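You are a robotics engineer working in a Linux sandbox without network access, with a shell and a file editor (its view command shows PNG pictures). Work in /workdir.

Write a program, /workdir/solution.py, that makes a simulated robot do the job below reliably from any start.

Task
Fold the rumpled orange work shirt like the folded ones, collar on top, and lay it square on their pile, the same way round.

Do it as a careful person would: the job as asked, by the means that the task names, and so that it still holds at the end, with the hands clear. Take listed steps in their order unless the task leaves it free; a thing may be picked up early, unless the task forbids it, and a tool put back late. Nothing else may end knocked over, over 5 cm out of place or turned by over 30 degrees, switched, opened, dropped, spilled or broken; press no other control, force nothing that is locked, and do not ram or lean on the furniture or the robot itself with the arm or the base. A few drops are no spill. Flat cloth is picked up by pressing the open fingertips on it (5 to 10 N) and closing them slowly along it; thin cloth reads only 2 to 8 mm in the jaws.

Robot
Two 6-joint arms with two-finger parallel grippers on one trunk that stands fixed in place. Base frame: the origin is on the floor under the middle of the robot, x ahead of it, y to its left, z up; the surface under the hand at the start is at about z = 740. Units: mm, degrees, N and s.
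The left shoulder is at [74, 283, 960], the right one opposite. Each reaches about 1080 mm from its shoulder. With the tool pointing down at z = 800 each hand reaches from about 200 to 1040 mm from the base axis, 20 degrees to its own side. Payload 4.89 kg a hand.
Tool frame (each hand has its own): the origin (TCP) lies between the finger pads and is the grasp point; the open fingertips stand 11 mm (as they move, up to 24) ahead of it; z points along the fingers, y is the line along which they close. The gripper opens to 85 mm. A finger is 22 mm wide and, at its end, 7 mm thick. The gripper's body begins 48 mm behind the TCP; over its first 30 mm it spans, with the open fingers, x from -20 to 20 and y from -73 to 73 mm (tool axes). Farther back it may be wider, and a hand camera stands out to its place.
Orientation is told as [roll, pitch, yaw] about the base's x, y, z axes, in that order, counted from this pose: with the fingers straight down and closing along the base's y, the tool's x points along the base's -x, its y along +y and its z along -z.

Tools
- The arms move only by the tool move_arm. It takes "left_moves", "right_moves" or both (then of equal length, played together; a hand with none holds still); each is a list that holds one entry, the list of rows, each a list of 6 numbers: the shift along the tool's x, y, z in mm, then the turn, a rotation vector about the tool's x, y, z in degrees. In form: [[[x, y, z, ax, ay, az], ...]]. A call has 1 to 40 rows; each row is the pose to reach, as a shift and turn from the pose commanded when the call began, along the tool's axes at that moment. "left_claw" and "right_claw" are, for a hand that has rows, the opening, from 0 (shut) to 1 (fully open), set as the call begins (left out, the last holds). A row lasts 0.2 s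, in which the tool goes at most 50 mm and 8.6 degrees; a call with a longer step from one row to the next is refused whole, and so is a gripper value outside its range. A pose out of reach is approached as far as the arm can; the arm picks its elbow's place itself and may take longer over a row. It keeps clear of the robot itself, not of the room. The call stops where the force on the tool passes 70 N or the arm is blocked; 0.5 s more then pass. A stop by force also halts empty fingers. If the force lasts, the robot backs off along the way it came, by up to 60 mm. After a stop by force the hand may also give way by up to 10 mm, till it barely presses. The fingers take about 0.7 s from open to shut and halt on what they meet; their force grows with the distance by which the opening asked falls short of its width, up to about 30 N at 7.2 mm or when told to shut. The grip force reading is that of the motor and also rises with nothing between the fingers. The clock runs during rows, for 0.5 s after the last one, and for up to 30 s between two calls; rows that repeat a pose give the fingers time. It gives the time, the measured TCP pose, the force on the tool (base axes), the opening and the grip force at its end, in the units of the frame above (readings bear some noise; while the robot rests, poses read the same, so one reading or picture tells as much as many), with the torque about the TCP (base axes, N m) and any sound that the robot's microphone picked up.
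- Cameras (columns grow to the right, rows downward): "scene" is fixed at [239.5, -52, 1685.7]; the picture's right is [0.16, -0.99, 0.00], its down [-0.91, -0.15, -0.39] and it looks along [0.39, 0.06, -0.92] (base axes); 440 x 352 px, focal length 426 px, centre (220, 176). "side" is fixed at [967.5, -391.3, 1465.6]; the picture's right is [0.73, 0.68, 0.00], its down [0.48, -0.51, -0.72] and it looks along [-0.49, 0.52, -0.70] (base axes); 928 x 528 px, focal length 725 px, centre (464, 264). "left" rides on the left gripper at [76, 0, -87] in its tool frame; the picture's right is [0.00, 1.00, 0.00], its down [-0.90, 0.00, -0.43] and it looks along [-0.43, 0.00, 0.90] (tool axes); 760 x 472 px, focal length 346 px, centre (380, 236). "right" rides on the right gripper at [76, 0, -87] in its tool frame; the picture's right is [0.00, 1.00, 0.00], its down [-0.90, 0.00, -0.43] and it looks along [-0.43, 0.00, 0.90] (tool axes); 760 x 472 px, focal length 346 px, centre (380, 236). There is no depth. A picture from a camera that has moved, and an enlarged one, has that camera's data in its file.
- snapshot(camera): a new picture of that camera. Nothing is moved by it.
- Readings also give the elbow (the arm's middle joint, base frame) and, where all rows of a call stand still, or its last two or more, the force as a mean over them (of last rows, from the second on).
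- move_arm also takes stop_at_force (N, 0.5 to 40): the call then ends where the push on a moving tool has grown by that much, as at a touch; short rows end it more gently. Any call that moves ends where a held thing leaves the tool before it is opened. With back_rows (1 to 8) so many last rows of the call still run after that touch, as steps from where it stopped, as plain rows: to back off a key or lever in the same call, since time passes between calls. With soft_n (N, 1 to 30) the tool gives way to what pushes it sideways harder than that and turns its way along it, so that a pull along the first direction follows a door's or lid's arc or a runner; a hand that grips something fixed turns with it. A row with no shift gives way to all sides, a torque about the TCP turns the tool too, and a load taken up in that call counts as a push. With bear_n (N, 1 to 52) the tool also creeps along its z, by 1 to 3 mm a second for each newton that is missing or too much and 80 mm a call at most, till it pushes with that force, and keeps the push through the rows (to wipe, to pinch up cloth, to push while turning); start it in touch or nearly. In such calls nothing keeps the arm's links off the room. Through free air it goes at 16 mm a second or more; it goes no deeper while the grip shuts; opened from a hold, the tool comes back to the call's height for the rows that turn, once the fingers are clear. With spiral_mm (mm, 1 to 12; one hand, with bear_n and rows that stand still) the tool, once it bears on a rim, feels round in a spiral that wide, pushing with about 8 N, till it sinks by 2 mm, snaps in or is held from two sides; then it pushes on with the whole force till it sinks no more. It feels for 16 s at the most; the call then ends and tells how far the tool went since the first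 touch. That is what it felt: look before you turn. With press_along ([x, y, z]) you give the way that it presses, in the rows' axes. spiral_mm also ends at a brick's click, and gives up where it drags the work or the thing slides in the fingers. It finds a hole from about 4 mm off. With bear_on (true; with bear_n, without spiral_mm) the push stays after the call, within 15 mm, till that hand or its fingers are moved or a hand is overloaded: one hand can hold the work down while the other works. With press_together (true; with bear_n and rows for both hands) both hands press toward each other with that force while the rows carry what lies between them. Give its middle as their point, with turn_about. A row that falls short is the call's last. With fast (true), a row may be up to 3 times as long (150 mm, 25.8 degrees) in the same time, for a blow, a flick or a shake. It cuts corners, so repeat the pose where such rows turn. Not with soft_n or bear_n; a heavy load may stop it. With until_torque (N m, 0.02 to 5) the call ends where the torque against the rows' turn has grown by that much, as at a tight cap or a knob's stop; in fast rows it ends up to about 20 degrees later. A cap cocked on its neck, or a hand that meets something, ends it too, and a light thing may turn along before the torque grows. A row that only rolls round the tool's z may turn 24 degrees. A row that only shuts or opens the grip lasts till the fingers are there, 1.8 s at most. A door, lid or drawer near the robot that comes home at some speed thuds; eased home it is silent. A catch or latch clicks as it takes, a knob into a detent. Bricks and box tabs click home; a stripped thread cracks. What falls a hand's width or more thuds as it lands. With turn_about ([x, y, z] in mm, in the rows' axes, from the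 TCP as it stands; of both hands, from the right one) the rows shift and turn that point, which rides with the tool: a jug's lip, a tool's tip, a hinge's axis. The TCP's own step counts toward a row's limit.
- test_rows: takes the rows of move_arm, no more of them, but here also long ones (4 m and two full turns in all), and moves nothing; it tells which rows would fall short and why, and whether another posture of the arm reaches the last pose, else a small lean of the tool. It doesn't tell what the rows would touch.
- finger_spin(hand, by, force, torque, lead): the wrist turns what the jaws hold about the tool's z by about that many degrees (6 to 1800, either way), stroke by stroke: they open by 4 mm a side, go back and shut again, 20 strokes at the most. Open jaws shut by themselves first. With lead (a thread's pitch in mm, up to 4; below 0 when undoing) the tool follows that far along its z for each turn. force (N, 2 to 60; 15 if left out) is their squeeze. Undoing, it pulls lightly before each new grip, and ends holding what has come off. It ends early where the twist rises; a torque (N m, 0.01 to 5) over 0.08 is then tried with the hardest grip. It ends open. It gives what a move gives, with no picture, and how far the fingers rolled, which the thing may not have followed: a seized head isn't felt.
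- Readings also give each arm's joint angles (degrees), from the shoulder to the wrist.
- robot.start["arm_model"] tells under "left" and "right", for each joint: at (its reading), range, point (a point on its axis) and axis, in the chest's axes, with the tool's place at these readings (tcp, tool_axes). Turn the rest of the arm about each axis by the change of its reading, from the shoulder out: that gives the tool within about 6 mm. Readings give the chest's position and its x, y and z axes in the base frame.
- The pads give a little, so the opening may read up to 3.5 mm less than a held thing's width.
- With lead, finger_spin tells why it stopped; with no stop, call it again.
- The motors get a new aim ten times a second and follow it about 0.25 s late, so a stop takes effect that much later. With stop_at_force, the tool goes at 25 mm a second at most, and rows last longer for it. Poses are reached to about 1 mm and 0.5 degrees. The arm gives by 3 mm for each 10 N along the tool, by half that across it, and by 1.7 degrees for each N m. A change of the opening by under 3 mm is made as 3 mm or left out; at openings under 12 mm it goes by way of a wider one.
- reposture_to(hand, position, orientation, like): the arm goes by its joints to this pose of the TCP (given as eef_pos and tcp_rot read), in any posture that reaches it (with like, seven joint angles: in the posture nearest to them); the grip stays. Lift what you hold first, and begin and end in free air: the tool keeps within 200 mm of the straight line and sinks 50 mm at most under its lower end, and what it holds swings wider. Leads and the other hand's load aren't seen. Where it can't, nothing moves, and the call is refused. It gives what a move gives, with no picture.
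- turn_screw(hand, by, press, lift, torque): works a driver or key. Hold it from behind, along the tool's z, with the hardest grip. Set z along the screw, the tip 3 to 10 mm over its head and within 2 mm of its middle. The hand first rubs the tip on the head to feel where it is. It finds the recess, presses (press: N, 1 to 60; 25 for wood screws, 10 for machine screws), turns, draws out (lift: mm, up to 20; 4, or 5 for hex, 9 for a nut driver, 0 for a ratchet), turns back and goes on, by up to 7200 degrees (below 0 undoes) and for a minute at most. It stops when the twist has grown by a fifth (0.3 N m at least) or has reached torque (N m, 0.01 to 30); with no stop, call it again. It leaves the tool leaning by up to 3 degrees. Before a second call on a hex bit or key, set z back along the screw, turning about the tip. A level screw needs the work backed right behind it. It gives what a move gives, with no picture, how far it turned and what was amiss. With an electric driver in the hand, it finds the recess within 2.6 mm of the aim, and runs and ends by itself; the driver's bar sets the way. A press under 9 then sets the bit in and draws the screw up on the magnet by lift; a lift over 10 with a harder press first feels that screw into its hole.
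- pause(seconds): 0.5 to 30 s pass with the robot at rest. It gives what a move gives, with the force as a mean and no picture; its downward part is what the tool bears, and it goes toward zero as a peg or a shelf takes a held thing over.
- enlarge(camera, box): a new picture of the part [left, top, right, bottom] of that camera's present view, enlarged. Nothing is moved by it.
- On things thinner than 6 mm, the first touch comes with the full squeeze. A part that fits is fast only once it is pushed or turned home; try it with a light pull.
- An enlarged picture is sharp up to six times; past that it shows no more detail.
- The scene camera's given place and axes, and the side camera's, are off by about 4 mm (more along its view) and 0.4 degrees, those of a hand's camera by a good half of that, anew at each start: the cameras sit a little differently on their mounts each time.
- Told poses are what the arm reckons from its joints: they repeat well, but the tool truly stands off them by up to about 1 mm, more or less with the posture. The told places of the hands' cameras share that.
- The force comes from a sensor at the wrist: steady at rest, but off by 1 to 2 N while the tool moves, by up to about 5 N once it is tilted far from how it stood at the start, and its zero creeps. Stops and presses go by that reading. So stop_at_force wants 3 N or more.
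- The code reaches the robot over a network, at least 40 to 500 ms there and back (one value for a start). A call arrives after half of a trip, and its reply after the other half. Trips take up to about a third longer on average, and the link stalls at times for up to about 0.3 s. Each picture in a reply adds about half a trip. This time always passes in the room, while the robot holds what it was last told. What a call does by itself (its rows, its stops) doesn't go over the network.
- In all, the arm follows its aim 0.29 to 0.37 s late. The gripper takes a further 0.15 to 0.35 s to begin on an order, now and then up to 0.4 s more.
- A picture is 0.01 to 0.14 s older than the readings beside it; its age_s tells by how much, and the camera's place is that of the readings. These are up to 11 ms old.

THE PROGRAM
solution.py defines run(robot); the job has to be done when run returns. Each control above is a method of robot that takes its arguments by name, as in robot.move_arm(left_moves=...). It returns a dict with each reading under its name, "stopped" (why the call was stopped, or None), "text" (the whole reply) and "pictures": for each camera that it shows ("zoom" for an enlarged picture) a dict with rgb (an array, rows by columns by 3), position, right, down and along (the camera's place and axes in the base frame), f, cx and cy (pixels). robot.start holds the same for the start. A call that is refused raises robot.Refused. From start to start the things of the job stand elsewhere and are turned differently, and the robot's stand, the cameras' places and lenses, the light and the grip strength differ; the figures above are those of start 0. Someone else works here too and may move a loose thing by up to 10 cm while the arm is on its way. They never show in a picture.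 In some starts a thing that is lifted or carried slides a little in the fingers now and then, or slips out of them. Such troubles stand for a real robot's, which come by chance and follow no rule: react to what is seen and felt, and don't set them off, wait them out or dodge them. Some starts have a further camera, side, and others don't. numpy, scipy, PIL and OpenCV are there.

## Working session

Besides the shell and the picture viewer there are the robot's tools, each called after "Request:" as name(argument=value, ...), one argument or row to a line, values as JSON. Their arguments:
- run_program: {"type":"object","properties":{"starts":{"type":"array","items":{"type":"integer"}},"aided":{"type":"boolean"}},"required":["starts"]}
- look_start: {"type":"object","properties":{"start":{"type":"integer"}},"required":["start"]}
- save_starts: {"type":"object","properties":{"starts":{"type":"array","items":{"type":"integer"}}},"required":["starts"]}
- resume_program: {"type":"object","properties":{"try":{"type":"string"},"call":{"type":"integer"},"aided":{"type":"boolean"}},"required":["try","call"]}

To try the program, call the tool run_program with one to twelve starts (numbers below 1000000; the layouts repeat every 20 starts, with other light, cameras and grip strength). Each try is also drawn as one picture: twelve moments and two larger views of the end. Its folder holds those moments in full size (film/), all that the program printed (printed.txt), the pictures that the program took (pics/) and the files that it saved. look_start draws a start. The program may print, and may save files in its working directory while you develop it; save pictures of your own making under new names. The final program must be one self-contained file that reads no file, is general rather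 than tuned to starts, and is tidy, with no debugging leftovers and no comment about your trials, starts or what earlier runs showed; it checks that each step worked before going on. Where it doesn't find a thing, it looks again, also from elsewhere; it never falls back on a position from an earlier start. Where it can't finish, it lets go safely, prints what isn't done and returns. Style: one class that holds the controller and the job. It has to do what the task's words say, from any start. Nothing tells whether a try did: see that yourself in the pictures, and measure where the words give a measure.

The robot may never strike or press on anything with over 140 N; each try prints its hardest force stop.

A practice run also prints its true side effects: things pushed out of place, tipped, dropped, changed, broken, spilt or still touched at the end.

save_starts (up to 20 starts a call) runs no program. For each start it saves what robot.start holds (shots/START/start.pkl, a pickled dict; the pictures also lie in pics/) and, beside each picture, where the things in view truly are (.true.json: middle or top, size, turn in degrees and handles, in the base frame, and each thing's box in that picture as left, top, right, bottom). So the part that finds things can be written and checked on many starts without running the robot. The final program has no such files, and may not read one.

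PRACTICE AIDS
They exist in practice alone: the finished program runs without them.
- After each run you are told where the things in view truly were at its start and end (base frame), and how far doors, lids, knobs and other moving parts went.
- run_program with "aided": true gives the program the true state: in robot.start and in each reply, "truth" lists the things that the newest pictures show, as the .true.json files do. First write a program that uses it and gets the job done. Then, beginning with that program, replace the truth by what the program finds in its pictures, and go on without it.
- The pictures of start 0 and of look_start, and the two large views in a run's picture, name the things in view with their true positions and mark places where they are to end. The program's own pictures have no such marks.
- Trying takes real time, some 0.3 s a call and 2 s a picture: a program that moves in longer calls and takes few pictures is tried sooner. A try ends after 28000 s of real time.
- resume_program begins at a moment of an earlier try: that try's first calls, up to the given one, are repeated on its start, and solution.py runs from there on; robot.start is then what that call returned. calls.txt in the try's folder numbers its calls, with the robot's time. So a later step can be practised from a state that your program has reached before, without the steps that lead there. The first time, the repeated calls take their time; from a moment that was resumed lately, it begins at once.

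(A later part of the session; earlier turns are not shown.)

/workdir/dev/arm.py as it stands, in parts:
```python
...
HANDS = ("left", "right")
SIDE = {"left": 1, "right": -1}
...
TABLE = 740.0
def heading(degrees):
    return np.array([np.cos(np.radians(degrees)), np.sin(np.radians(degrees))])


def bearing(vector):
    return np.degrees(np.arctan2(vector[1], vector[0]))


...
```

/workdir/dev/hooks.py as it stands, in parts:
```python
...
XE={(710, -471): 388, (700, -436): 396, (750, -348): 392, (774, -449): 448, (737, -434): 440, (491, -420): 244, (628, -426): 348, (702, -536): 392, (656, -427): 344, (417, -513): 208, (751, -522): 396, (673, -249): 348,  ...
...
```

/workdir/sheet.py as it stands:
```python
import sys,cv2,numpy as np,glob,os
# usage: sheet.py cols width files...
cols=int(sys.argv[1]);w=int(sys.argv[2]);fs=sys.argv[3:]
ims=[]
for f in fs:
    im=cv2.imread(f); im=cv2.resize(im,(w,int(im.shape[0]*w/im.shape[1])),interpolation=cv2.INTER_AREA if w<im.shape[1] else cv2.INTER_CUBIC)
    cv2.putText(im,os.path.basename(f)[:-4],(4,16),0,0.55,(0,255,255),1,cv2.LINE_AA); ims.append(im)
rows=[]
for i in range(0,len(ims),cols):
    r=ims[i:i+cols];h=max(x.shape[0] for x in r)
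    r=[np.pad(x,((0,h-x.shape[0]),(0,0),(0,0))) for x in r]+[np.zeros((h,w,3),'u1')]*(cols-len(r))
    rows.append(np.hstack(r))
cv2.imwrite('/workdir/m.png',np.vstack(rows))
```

View /workdir/m.png

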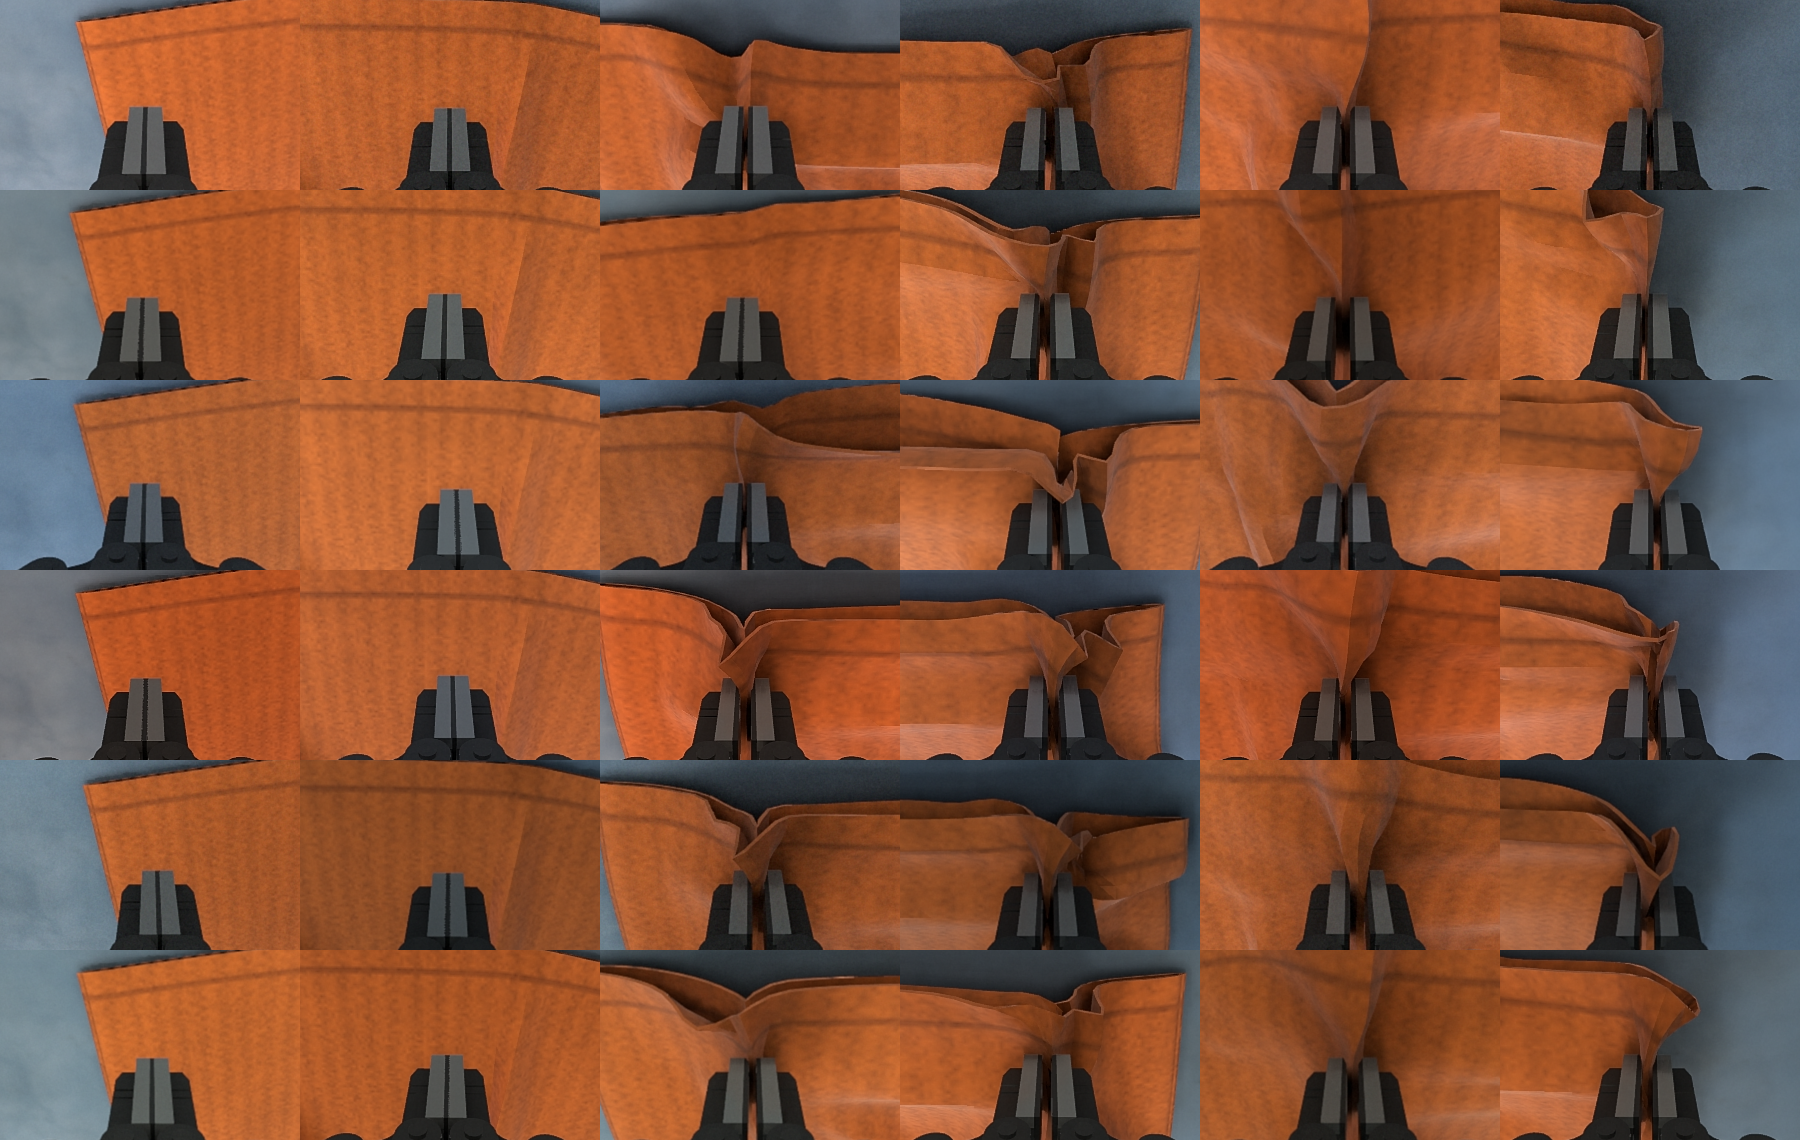

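```bash
cd /workdir && python3 - <<'E'
import pickle,numpy as np,cv2,glob
d=pickle.load(open('shots/0/start.pkl','rb'))
for h in('left','right'):
    m=d['arm_model'][h];print(h,[j['range'] for j in (m['joints'] if 'joints' in m else m)])
for s in range(20):
    d=pickle.load(open(f'shots/{s}/start.pkl','rb'));o=[]
    for c in('left','right','scene'):
        p=d['pictures'][c];a=p['rgb'].astype('f4');w=(a[...,0]-a[...,2])/(a.sum(2)+20);hs=cv2.cvtColor(p['rgb'],cv2.COLOR_RGB2HSV);m=(w>.2)&(hs[...,0]<17)
        t=w<-.03
        o.append((round(p['f']),np.percentile(w[m],[5,50]).round(2).tolist() if m.sum()>999 else 0,np.percentile(hs[...,0][m],[2,98]).astype(int).tolist() if m.sum()>999 else 0,round(float(np.median(w[t])),2)))
    print(s,str(o).replace(' ',''))
E
python3 sheet.py 4 470 runs/012_start{0,9,19}/pics/00[1-9]_*.png
```

```text
Traceback (most recent call last):
  File "<stdin>", line 4, in <module>
TypeError: string indices must be integers, not 'str'
```

View /workdir/m.png

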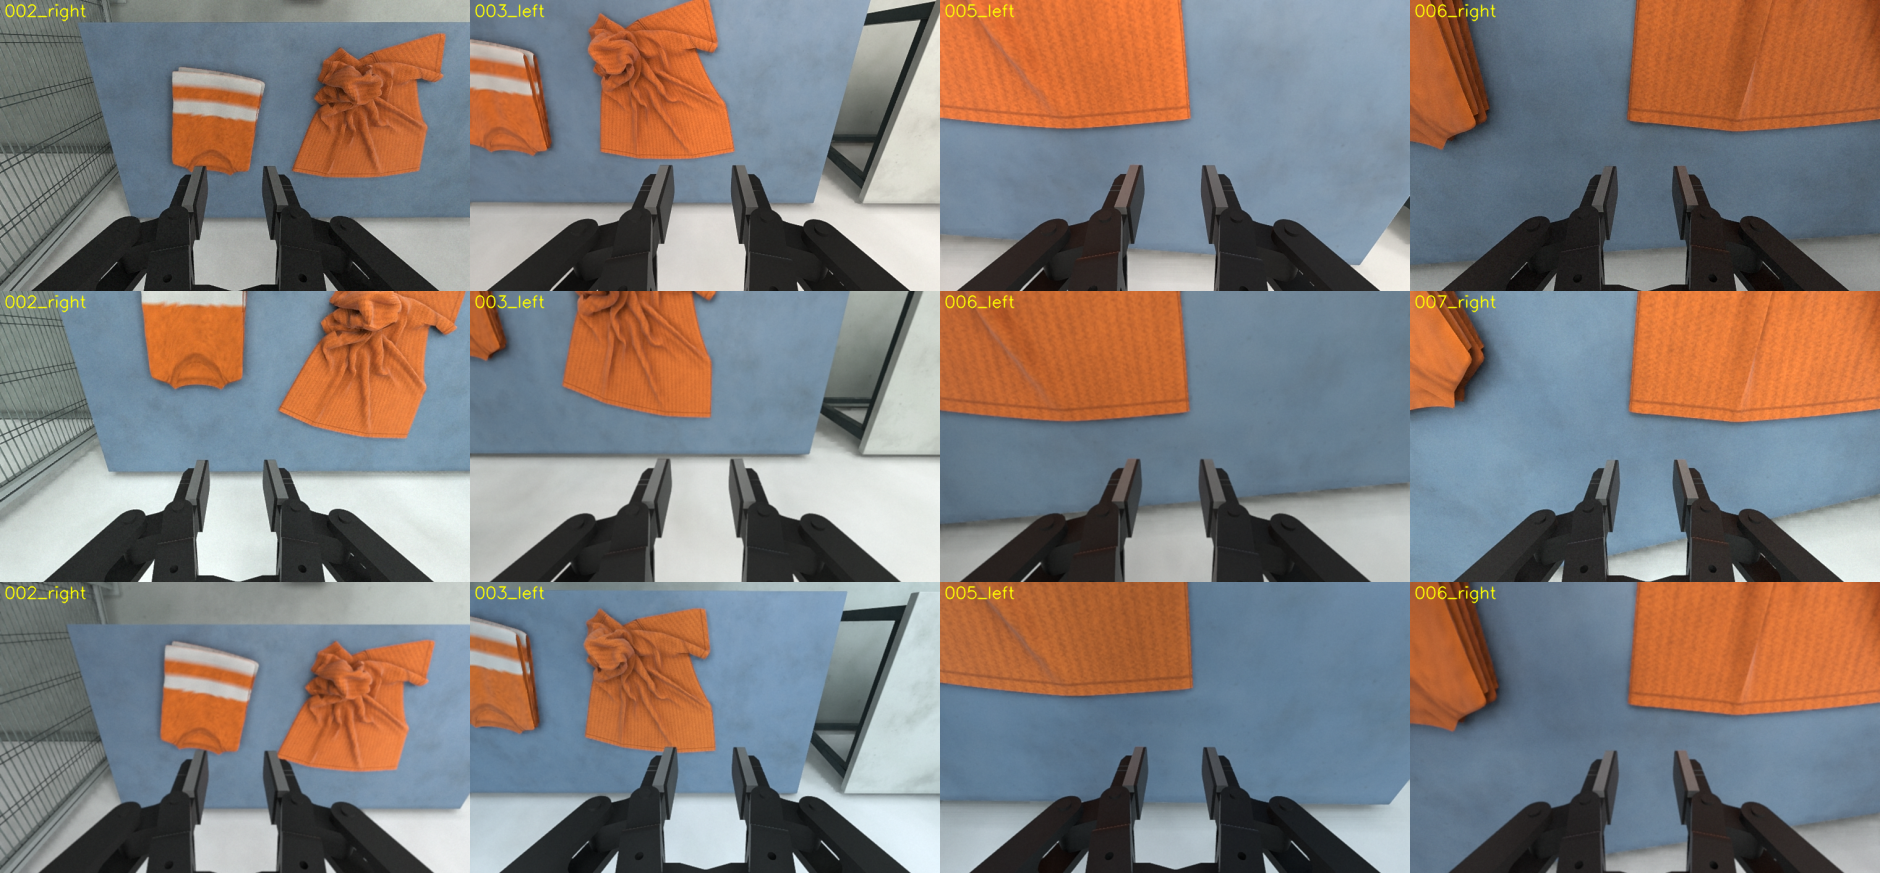

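```bash
cd /workdir && python3 - <<'E'
import pickle,numpy as np,cv2,glob
d=pickle.load(open('shots/0/start.pkl','rb'))
for h in('left','right'): print(h,d['arm_model'][h]['range'])
A=[]
for s in range(20):
    d=pickle.load(open(f'shots/{s}/start.pkl','rb'))
    for c in('left','right','scene'):
        p=d['pictures'][c];a=p['rgb'].astype('f4');w=(a[...,0]-a[...,2])/(a.sum(2)+20);hs=cv2.cvtColor(p['rgb'],cv2.COLOR_RGB2HSV);m=(w>.2)&(hs[...,0]<17)
        m=cv2.erode(m.astype('u1'),np.ones((5,5)))>0
        if m.sum()>999: A.append((p['f'] if c!='scene' else 346,*np.percentile(w[m],[2,50]),*np.percentile(hs[...,0][m],[2,98]),np.median(w[w<-.03])))
print(np.percentile(A,[0,10,50,90,100],axis=0).round(2))
E
```

```text
left [[-170.0, 170.0], [-95.0, 112.0], [0.0, 0.0], [2.0, 164.0], [-66.0, 273.0], [-170.0, 170.0], [-175.0, 175.0]]
right [[-170.0, 170.0], [-95.0, 112.0], [0.0, 0.0], [2.0, 164.0], [-66.0, 273.0], [-170.0, 170.0], [-175.0, 175.0]]
[[ 3.460e+02  2.600e-01  3.600e-01  8.000e+00  1.100e+01 -1.400e-01]
 [ 3.460e+02  2.800e-01  3.800e-01  9.000e+00  1.100e+01 -1.200e-01]
 [ 3.465e+02  3.000e-01  3.900e-01  9.000e+00  1.100e+01 -1.000e-01]
 [ 3.465e+02  3.300e-01  4.100e-01  9.100e+00  1.200e+01 -8.000e-02]
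 [ 3.465e+02  3.500e-01  4.300e-01  1.000e+01  1.300e+01 -5.000e-02]]
```

```bash
cd /workdir && cat > dev/see.py <<'E'


CELL = 2.0
GRID = np.stack(np.meshgrid(np.arange(60, 1260, CELL), np.arange(-900, 960, CELL), indexing="ij"), axis=-1)
PILE_TOP = 779.0
HEM_WIDTH = 490.0
FOLDED = np.array([(-178, -139), (145, -139), (160, -85), (174, -72), (156, -35), (156, 35), (174, 72), (160, 85),
                   (145, 139), (-178, 139)], float)


def frame(degrees):
    return np.array([heading(degrees), heading(degrees + 90)])


def disk(radius):
    size = 2 * round(radius / CELL) + 1
    return cv2.getStructuringElement(cv2.MORPH_ELLIPSE, (size, size))


def grow(mask, radius):
    if radius < 0:
        return ~grow(~mask, -radius)
    return cv2.distanceTransform((~mask).astype(np.uint8), cv2.DIST_L2, 5) * CELL <= radius


def read(plan, points):
    index = np.rint((points - GRID[0, 0]) / CELL).astype(int)
    return plan[np.clip(index[..., 0], 0, plan.shape[0] - 1), np.clip(index[..., 1], 0, plan.shape[1] - 1)]


class See:
    @staticmethod
    def plan(picture, z, on_hand=True):
        ray = np.dstack([GRID, np.full(GRID.shape[:2], z)]) - picture["position"]
        depth = np.maximum(ray @ picture["along"], 1)
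        across, down = ray @ picture["right"] / depth, ray @ picture["down"] / depth
        column = (picture["cx"] + picture["f"] * across - 0.5).astype(np.float32)
        row = (picture["cy"] + picture["f"] * down - 0.5).astype(np.float32)
        rows, columns = picture["rgb"].shape[:2]
        seen = (column >= 0) & (column <= columns - 1) & (row >= 0) & (row <= rows - 1)
        if on_hand:
            seen &= down < 0.07 + 0.5 * np.maximum(np.abs(across) - 0.42, 0)
        red, green, blue = cv2.split(cv2.remap(picture["rgb"].astype(np.float32), column, row, cv2.INTER_LINEAR))
        warmth = (red - blue) / (red + green + blue + 20)
        orange = seen & (warmth > 0.16) & (red - green > 0.42 * (red - blue))
        return {"seen": seen, "orange": grow(grow(orange, -2), 2), "warmth": warmth}

    @staticmethod
    def merge(plans):
        return {key: np.any([p[key] for p in plans], axis=0) for key in ("seen", "orange")}

    @staticmethod
    def near_edge(plan):
        bare = plan["seen"] & ~grow(plan["orange"], 10) & (np.abs(GRID[..., 1] + 200) < 400)
        rows = np.flatnonzero(bare.sum(axis=1) > 40)
        tint = np.array([np.median(plan["warmth"][r][bare[r]]) for r in rows])
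        fall = np.where(GRID[rows[3:-3], 0, 0] < 650, tint[:-6] - tint[6:], 0)
        return GRID[rows[fall.argmax() + 3] if fall.max() > 0.035 else rows[0], 0, 0]

    @staticmethod
    def match_folded(plan, centre, angles, span, step):
        """best place of the folded pattern within span of centre: score, centre, angle"""
        def lattice(a, b):
            return np.stack(np.meshgrid(step * np.arange(-(a // step), a // step + 1),
                                        step * np.arange(-(b // step), b // step + 1), indexing="ij"), axis=-1)
        local = lattice(210, 170)
        shape = np.zeros(local.shape[:2], np.uint8)
        cv2.fillPoly(shape, [np.rint((FOLDED - local[0, 0])[:, ::-1] / step).astype(np.int32)], 1)
        along = local[..., 0]
        orange = (shape > 0) & (along > -132) & (np.abs(along + 70) > 22)
        pattern = np.where(orange, 1, -1.5).astype(np.float32) / orange.sum()
        window = lattice(210 + span, 170 + span)
        best = (-np.inf,)
        for angle in angles:
            view = read(plan["orange"], centre + window @ frame(angle)).astype(np.float32)
            scores = cv2.GaussianBlur(cv2.matchTemplate(view, pattern, cv2.TM_CCORR), (0, 0), 5 / step)
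            if scores.max() > best[0]:
                shift = window[np.unravel_index(scores.argmax(), scores.shape)] - local[0, 0]
                best = (scores.max(), centre + shift @ frame(angle), float(angle))
        return best

    def shirt_mask(self, plan):
        local = np.abs((GRID - self.pile) @ frame(self.pile_angle).T)
        orange = plan["orange"] & ~((local[..., 0] < 215) & (local[..., 1] < 160))
        whole = grow(grow(orange, 32), -32) | orange
        count, labels, stats, _ = cv2.connectedComponentsWithStats(whole.astype(np.uint8))
        if count < 2:
            return np.zeros_like(whole)
        return labels == 1 + stats[1:, cv2.CC_STAT_AREA].argmax()

    def find_hem(self, plan):
        """left and right corner"""
        mask = self.shirt_mask(plan) & plan["orange"]
        if not mask.any():
            return None
        contour = max(cv2.findContours(mask.astype(np.uint8), cv2.RETR_EXTERNAL, cv2.CHAIN_APPROX_NONE)[0], key=len)
        vertices = cv2.approxPolyDP(contour, 8 / CELL, True)[:, 0]
        corners = GRID[vertices[:, 1], vertices[:, 0]]
        best, best_score = None, 0.75
        for left in corners:
            for right in corners:
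                width = np.linalg.norm(left - right)
                if abs(width - HEM_WIDTH + 20) > 60:
                    continue
                out, side = frame(bearing(left - right) - 90)
                line = np.linspace(right + 20 * side, left - 20 * side, 40)
                flanks = np.linspace(20, 120, 10)[:, None] * out
                inside = np.r_[line - 30 * out, left - 25 * side - flanks, right + 25 * side - flanks]
                outside = np.r_[line + 35 * out, left + 25 * side - flanks, right - 25 * side - flanks]
                score = read(mask, inside).mean() - read(mask | ~plan["seen"], outside).mean() - abs(width - HEM_WIDTH) / 600
                if score > best_score:
                    best, best_score = (left, right), score
        return best

    def find_corner(self, plan, hand, guess, angle):
        """corner and the direction in which the hem faces there"""
        for _ in range(2):
            axes = frame(angle) * [[1], [SIDE[hand]]]
            local = (GRID[self.shirt_mask(plan) & plan["orange"]] - guess) @ axes.T
            local = local[np.abs(local).max(axis=1) < 110]
            if len(local) < 200:
                return None
            corner = local[local.sum(axis=1).argmax()]
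            places = corner[1] - np.arange(10, 70, 4)
            slope, offset = np.polyfit(places, self.extent(local[:, ::-1], places)[1], 1)
            side = np.median(self.extent(local, corner[0] - np.arange(8, 30, 4))[1])
            guess = guess + np.array([slope * side + offset, side]) @ axes
            angle -= SIDE[hand] * np.degrees(np.arctan(slope))
            if np.isnan(guess).any():
                return None
        return (guess, angle) if read(plan["seen"], guess + np.array([8, 8]) @ axes) else None

    @staticmethod
    def extent(points, places):
        """lowest and highest second coordinate at each first coordinate"""
        cuts = [points[np.abs(points[:, 0] - p) <= CELL, 1] for p in places]
        return np.array([(c.min(), c.max()) if len(c) else (np.nan, np.nan) for c in cuts]).T

    def body_axis(self, mask, angle, stretch):
        """middle of the hem, direction to the collar"""
        points = GRID[mask]
        for _ in range(3):
            local = points @ frame(angle).T
            hem = np.percentile(local[:, 0], 1) - 6
            places = hem + np.linspace(*stretch, 30)
            slope, offset = np.polyfit(places, self.extent(local, places).mean(axis=0), 1)
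            origin = np.array([hem, slope * hem + offset]) @ frame(angle)
            angle += np.degrees(np.arctan(slope))
        return origin, angle, (points - origin) @ frame(angle).T

    def find_collar(self, local):
        """how far aside the collar is, and how far its outline is from the smooth one"""
        places = np.arange(-230, 231, CELL)
        top = np.nan_to_num(self.extent(local[:, ::-1], places)[1])
        across = np.arange(-120, 121, CELL)
        smooth = np.interp(across, FOLDED[1:-1, 1], FOLDED[1:-1, 0])
        fits = []
        for aside in np.arange(-80, 81, CELL):
            gap = np.interp(across + aside, places, top) - smooth
            fits.append((np.std(gap - np.polyval(np.polyfit(across, gap, 1), across)), aside))
        return min(fits)[::-1]

    def find_fold_line(self, plan):
        origin, angle, local = self.body_axis(self.shirt_mask(plan), -90, (70, 300))
        aside, misfit = self.find_collar(local)
        places = np.array([FOLD_AT, FOLD_AT + aside])
        low, high = self.extent(local[:, ::-1], places)
        ends = origin + np.c_[[low[0] + 18, high[1] - 20], places] @ frame(angle)
        print('   flat', origin.round(), round(angle, 1), 'aside', aside, 'misfit', round(misfit, 1), 'len', round(high[1] - low[0]), 'w', np.ptp(self.extent(local, [40, 150, 300]), axis=0).round())
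        return ends

    def find_half_line(self, plan):
        mask = self.shirt_mask(plan)
        origin, angle, local = self.body_axis(mask, -90, (60, 600))
        band = ((GRID[grow(mask & ~plan["orange"], -8)] - origin) @ frame(angle).T)
        places = np.arange(-90, 91, 10)
        slope, lower = np.polyfit(places, self.extent(band[:, ::-1], places)[0] - 8, 1)
        low, high = self.extent(local, lower + np.array([10, 20, 30])).mean(axis=1)
        e = self.extent(local, [30, 150, 300, 470, 610])
        print('   strip', origin.round(), round(angle, 1), 'band', round(lower), round(np.degrees(slope), 1), 'len', round(local[:, 0].max()), 'w', np.ptp(e, axis=0).round(), 'mid', e.mean(axis=0).round(), 'collar', np.round(self.find_collar(local), 1))
        return origin + np.array([lower, (low + high) / 2]) @ frame(angle), angle, high - low, local[:, 0].max() - lower
FOLD_AT=143
E
cat > mk.sh <<'E'
#!/bin/bash
cd /workdir; cat dev/arm.py dev/see.py dev/hooks.py dev/$1.py > solution.py; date
E
./mk.sh f1; cat > t2.py <<'E'
from solution import *
import glob,time
L=pickle.load(open('lay.pkl','rb'));np.set_printoptions(suppress=True,precision=1)
for d in sorted(glob.glob('runs/012_*'),key=lambda d:int(d.split('start')[1])):
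    n=int(d.split('start')[1]);P=lambda t,h:pickle.load(open(glob.glob(f'{d}/*_{t}_{h}.pkl')[0],'rb'));s=See();t=time.time()
    st=pickle.load(open(f'shots/{n}/start.pkl','rb'))['pictures']
    pl=[s.plan(P('survey',h),PILE_TOP) for h in HANDS]+[s.plan(st['right'],PILE_TOP)]
    sc,c,a=s.match_folded(s.merge(pl),np.array([640,-200]),range(-180,180,6),500,8)
    sc2,s.pile,s.pile_angle=s.match_folded(pl[1],c,a+np.arange(-6,6.1,.5),30,2)
    print(n,'pile',round(sc,2),round(sc2,2),s.pile-L[n]['c'],s.pile_angle-L[n]['a'],'edge',s.near_edge(s.plan(P('survey','right'),TABLE)),list(XE.values())[n],round(time.time()-t,1),end=' ')
    oc=np.array([t for t in P('survey','left')['truth'] if t['name'][0]=='o'][0]['own_corners'])[:2,:2]
    hem=s.find_hem(s.merge([s.plan(P('survey',h),742) for h in HANDS]));print('hem',None if hem is None else (hem-oc).ravel(),end=' ')
    for h,o in zip(HANDS,oc):
        a=bearing(oc[0]-oc[1])-90;g,an=s.find_corner(s.plan(P('hem',h),742),h,o+5,a);print(g-o,round(an-a),end=' ')
    print()
    if n in(11,18,19):continue
    print(s.find_fold_line(s.merge([s.plan(P('flat',h),744) for h in HANDS])).ravel())
    if n!=5: s.find_half_line(s.merge([s.plan(P('strip',h),750) for h in HANDS]))
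E
python3 t2.py
```

```text
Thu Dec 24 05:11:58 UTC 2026Traceback (most recent call last):
  File "/workdir/t2.py", line 8, in <module>
    sc,c,a=s.match_folded(s.merge(pl),np.array([640,-200]),range(-180,180,6),500,8)
           ~~~~~~~~~~~~~~^^^^^^^^^^^^^^^^^^^^^^^^^^^^^^^^^^^^^^^^^^^^^^^^^^^^^^^^^^
  File "/workdir/solution.py", line 212, in match_folded
    scores = cv2.GaussianBlur(cv2.matchTemplate(view, pattern, cv2.TM_CCORR), (0, 0), 5 / step)
                              ~~~~~~~~~~~~~~~~~^^^^^^^^^^^^^^^^^^^^^^^^^^^^^
cv2.error: OpenCV(4.12.0) /io/opencv/modules/imgproc/src/templmatch.cpp:1168: error: (-215:Assertion failed) (depth == CV_8U || depth == CV_32F) && type == _templ.type() && _img.dims() <= 2 in function 'matchTemplate'
```

```bash
cd /workdir && sed -i 's|pattern = np.where(orange, 1, -1.5).astype(np.float32) / orange.sum()|pattern = (np.where(orange, 1, -1.5) / orange.sum()).astype(np.float32)|' dev/see.py && ./mk.sh f1 && python3 t2.py
```

```text
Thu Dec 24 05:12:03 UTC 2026
0 pile 0.73 0.72 [-8.2  1. ] -0.5 edge 564.0 388 0.2 hem [-3. -6. -4.  5.] [-2.6 -3.7] 12 [1.9 0.8] -12 
   flat [662. 555.] -90.5 aside 62.0 misfit 5.6 len 581 w [438. 448. 438.]
[804.9 538.  862.1  -6. ]Traceback (most recent call last):
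  File "/workdir/t2.py", line 18, in <module>
    if n!=5: s.find_half_line(s.merge([s.plan(P('strip',h),750) for h in HANDS]))
             ~~~~~~~~~~~~~~~~^^^^^^^^^^^^^^^^^^^^^^^^^^^^^^^^^^^^^^^^^^^^^^^^^^^^
  File "/workdir/solution.py", line 316, in find_half_line
    print('   strip', origin.round(), round(angle, 1), 'band', round(lower), round(np.degrees(slope), 1), 'len', round(local[:, 0].max()), 'w', np.ptp(e, axis=0).round(), 'mid', e.mean(axis=0).round(), 'collar', np.round(self.find_collar(local), 1))
                                                               ~~~~~^^^^^^^
ValueError: cannot convert float NaN to integer
```

```bash
cd /workdir && python3 - <<'E'
s=open('dev/see.py').read()
s=s.replace('~grow(plan["orange"], 10) & (np.abs(GRID[..., 1] + 200) < 400)','~grow(plan["orange"], 50) & (np.abs(GRID[..., 1]) < 560)')
s=s.replace('''slope, lower = np.polyfit(places, self.extent(band[:, ::-1], places)[0] - 8, 1)''','''slope, lower = np.polyfit(places, np.nan_to_num(self.extent(band[:, ::-1], places)[0]) - 8, 1)''')
open('dev/see.py','w').write(s)
s=open('t2.py').read()
s=s.replace("L=pickle","ims=[];L=pickle")+'''
    for t in('flat','strip'):
        m=s.merge([s.plan(P(t,h),750) for h in HANDS]);ims.append((np.dstack([m['seen']*90,s.shirt_mask(m)*150,m['orange']*255]).astype('u1'))[500:100:-1,800:340:-1])
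cv2.imwrite('m.png',np.hstack(ims[:2]+ims[-4:-2]))
'''
open('t2.py','w').write(s)
E
./mk.sh f1 && python3 t2.py
```

```text
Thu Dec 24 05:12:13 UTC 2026
0 pile 0.73 0.72 [-8.2  1. ] -0.5 edge 390.0 388 0.2 hem [-3. -6. -4.  5.] [-2.6 -3.7] 12 [1.9 0.8] -12 
   flat [662. 555.] -90.5 aside 62.0 misfit 5.6 len 581 w [438. 448. 438.]
[804.9 538.  862.1  -6. ]
   strip [623. 539.] -87.7 band 302 -27.8 len 631 w [258. 238. 216. 228. 242.] mid [ 35.   2. -13.  -4.  32.] collar [32.   5.6]
2 pile 0.77 0.56 [-6.7 -3.3] -0.5 edge 392.0 392 0.2 hem [ 5. -6.  2.  0.] [ 3.  -2.1] 11 [ 3.5 -3.6] -12 
   flat [672. 552.] -91.4 aside 68.0 misfit 6.1 len 593 w [446. 446. 434.]
[814.2 532.  868.6 -24. ]
   strip [639. 542.] -89.3 band 329 0.8 len 636 w [282. 268. 262. 262. 282.] mid [15.  1. -4. -2. 10.] collar [-12.    6.1]
3 pile 0.72 0.46 [-8.4 -3.9] -0.5 edge 438.0 448 0.2 hem [ -87. -480. -410.  160.] [-2.  -1.1] 12 [ 3.9 -3.2] -11 
   flat [673. 554.] -90.3 aside 70.0 misfit 6.1 len 598 w [440. 446. 446.]
[816.1 534.  883.1 -26. ]
   strip [686. 544.] -86.1 band 317 2.1 len 610 w [283. 279. 271. 267.   6.] mid [ 25.   5.  -9. -13. 126.] collar [-32.    6.1]
5 pile 0.82 0.86 [1.3 2.2] 0.0 edge 338.0 244 0.2 hem [ 7. -1.  2.  2.] [ 0.5 -0.9] 12 [2.6 1.1] -12 
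   flat [582. 550.] -89.7 aside -18.0 misfit 2.5 len 618 w [448. 456. 446.]
[724.9 534.  710.3 -46. ]
7 pile 0.74 0.75 [-8.2  6. ] 0.0 edge 390.0 392 0.2 hem [-5. -6. -6.  0.] [-4.2 -2. ] 11 [1.  2.7] -11 
   flat [664. 547.] -91.2 aside 60.0 misfit 6.1 len 593 w [440. 450. 430.]
[806.7 526.  855.2 -30. ]
 ** On entry to DLASCL parameter number  4 had an illegal value
 ** On entry to DLASCL parameter number  4 had an illegal value
 ** On entry to DLASCL parameter number  4 had an illegal value
 ** On entry to DLASCL parameter number  4 had an illegal value
 ** On entry to DLASCL parameter number  5 had an illegal value
 ** On entry to DLASCL parameter number  4 had an illegal value/workdir/solution.py:159: RuntimeWarning: overflow encountered in multiply
  return cv2.distanceTransform((~mask).astype(np.uint8), cv2.DIST_L2, 5) * CELL <= radius
Traceback (most recent call last):
  File "/workdir/t2.py", line 18, in <module>
    if n!=5: s.find_half_line(s.merge([s.plan(P('strip',h),750) for h in HANDS]))
             ~~~~~~~~~~~~~~~~^^^^^^^^^^^^^^^^^^^^^^^^^^^^^^^^^^^^^^^^^^^^^^^^^^^^
  File "/workdir/solution.py", line 310, in find_half_line
    origin, angle, local = self.body_axis(mask, -90, (60, 600))
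                           ~~~~~~~~~~~~~~^^^^^^^^^^^^^^^^^^^^^^
  File "/workdir/solution.py", line 282, in body_axis
    slope, offset = np.polyfit(places, self.extent(local, places).mean(axis=0), 1)
                    ~~~~~~~~~~^^^^^^^^^^^^^^^^^^^^^^^^^^^^^^^^^^^^^^^^^^^^^^^^^^^^
numpy.linalg.LinAlgError: SVD did not converge in Linear Least Squares
```

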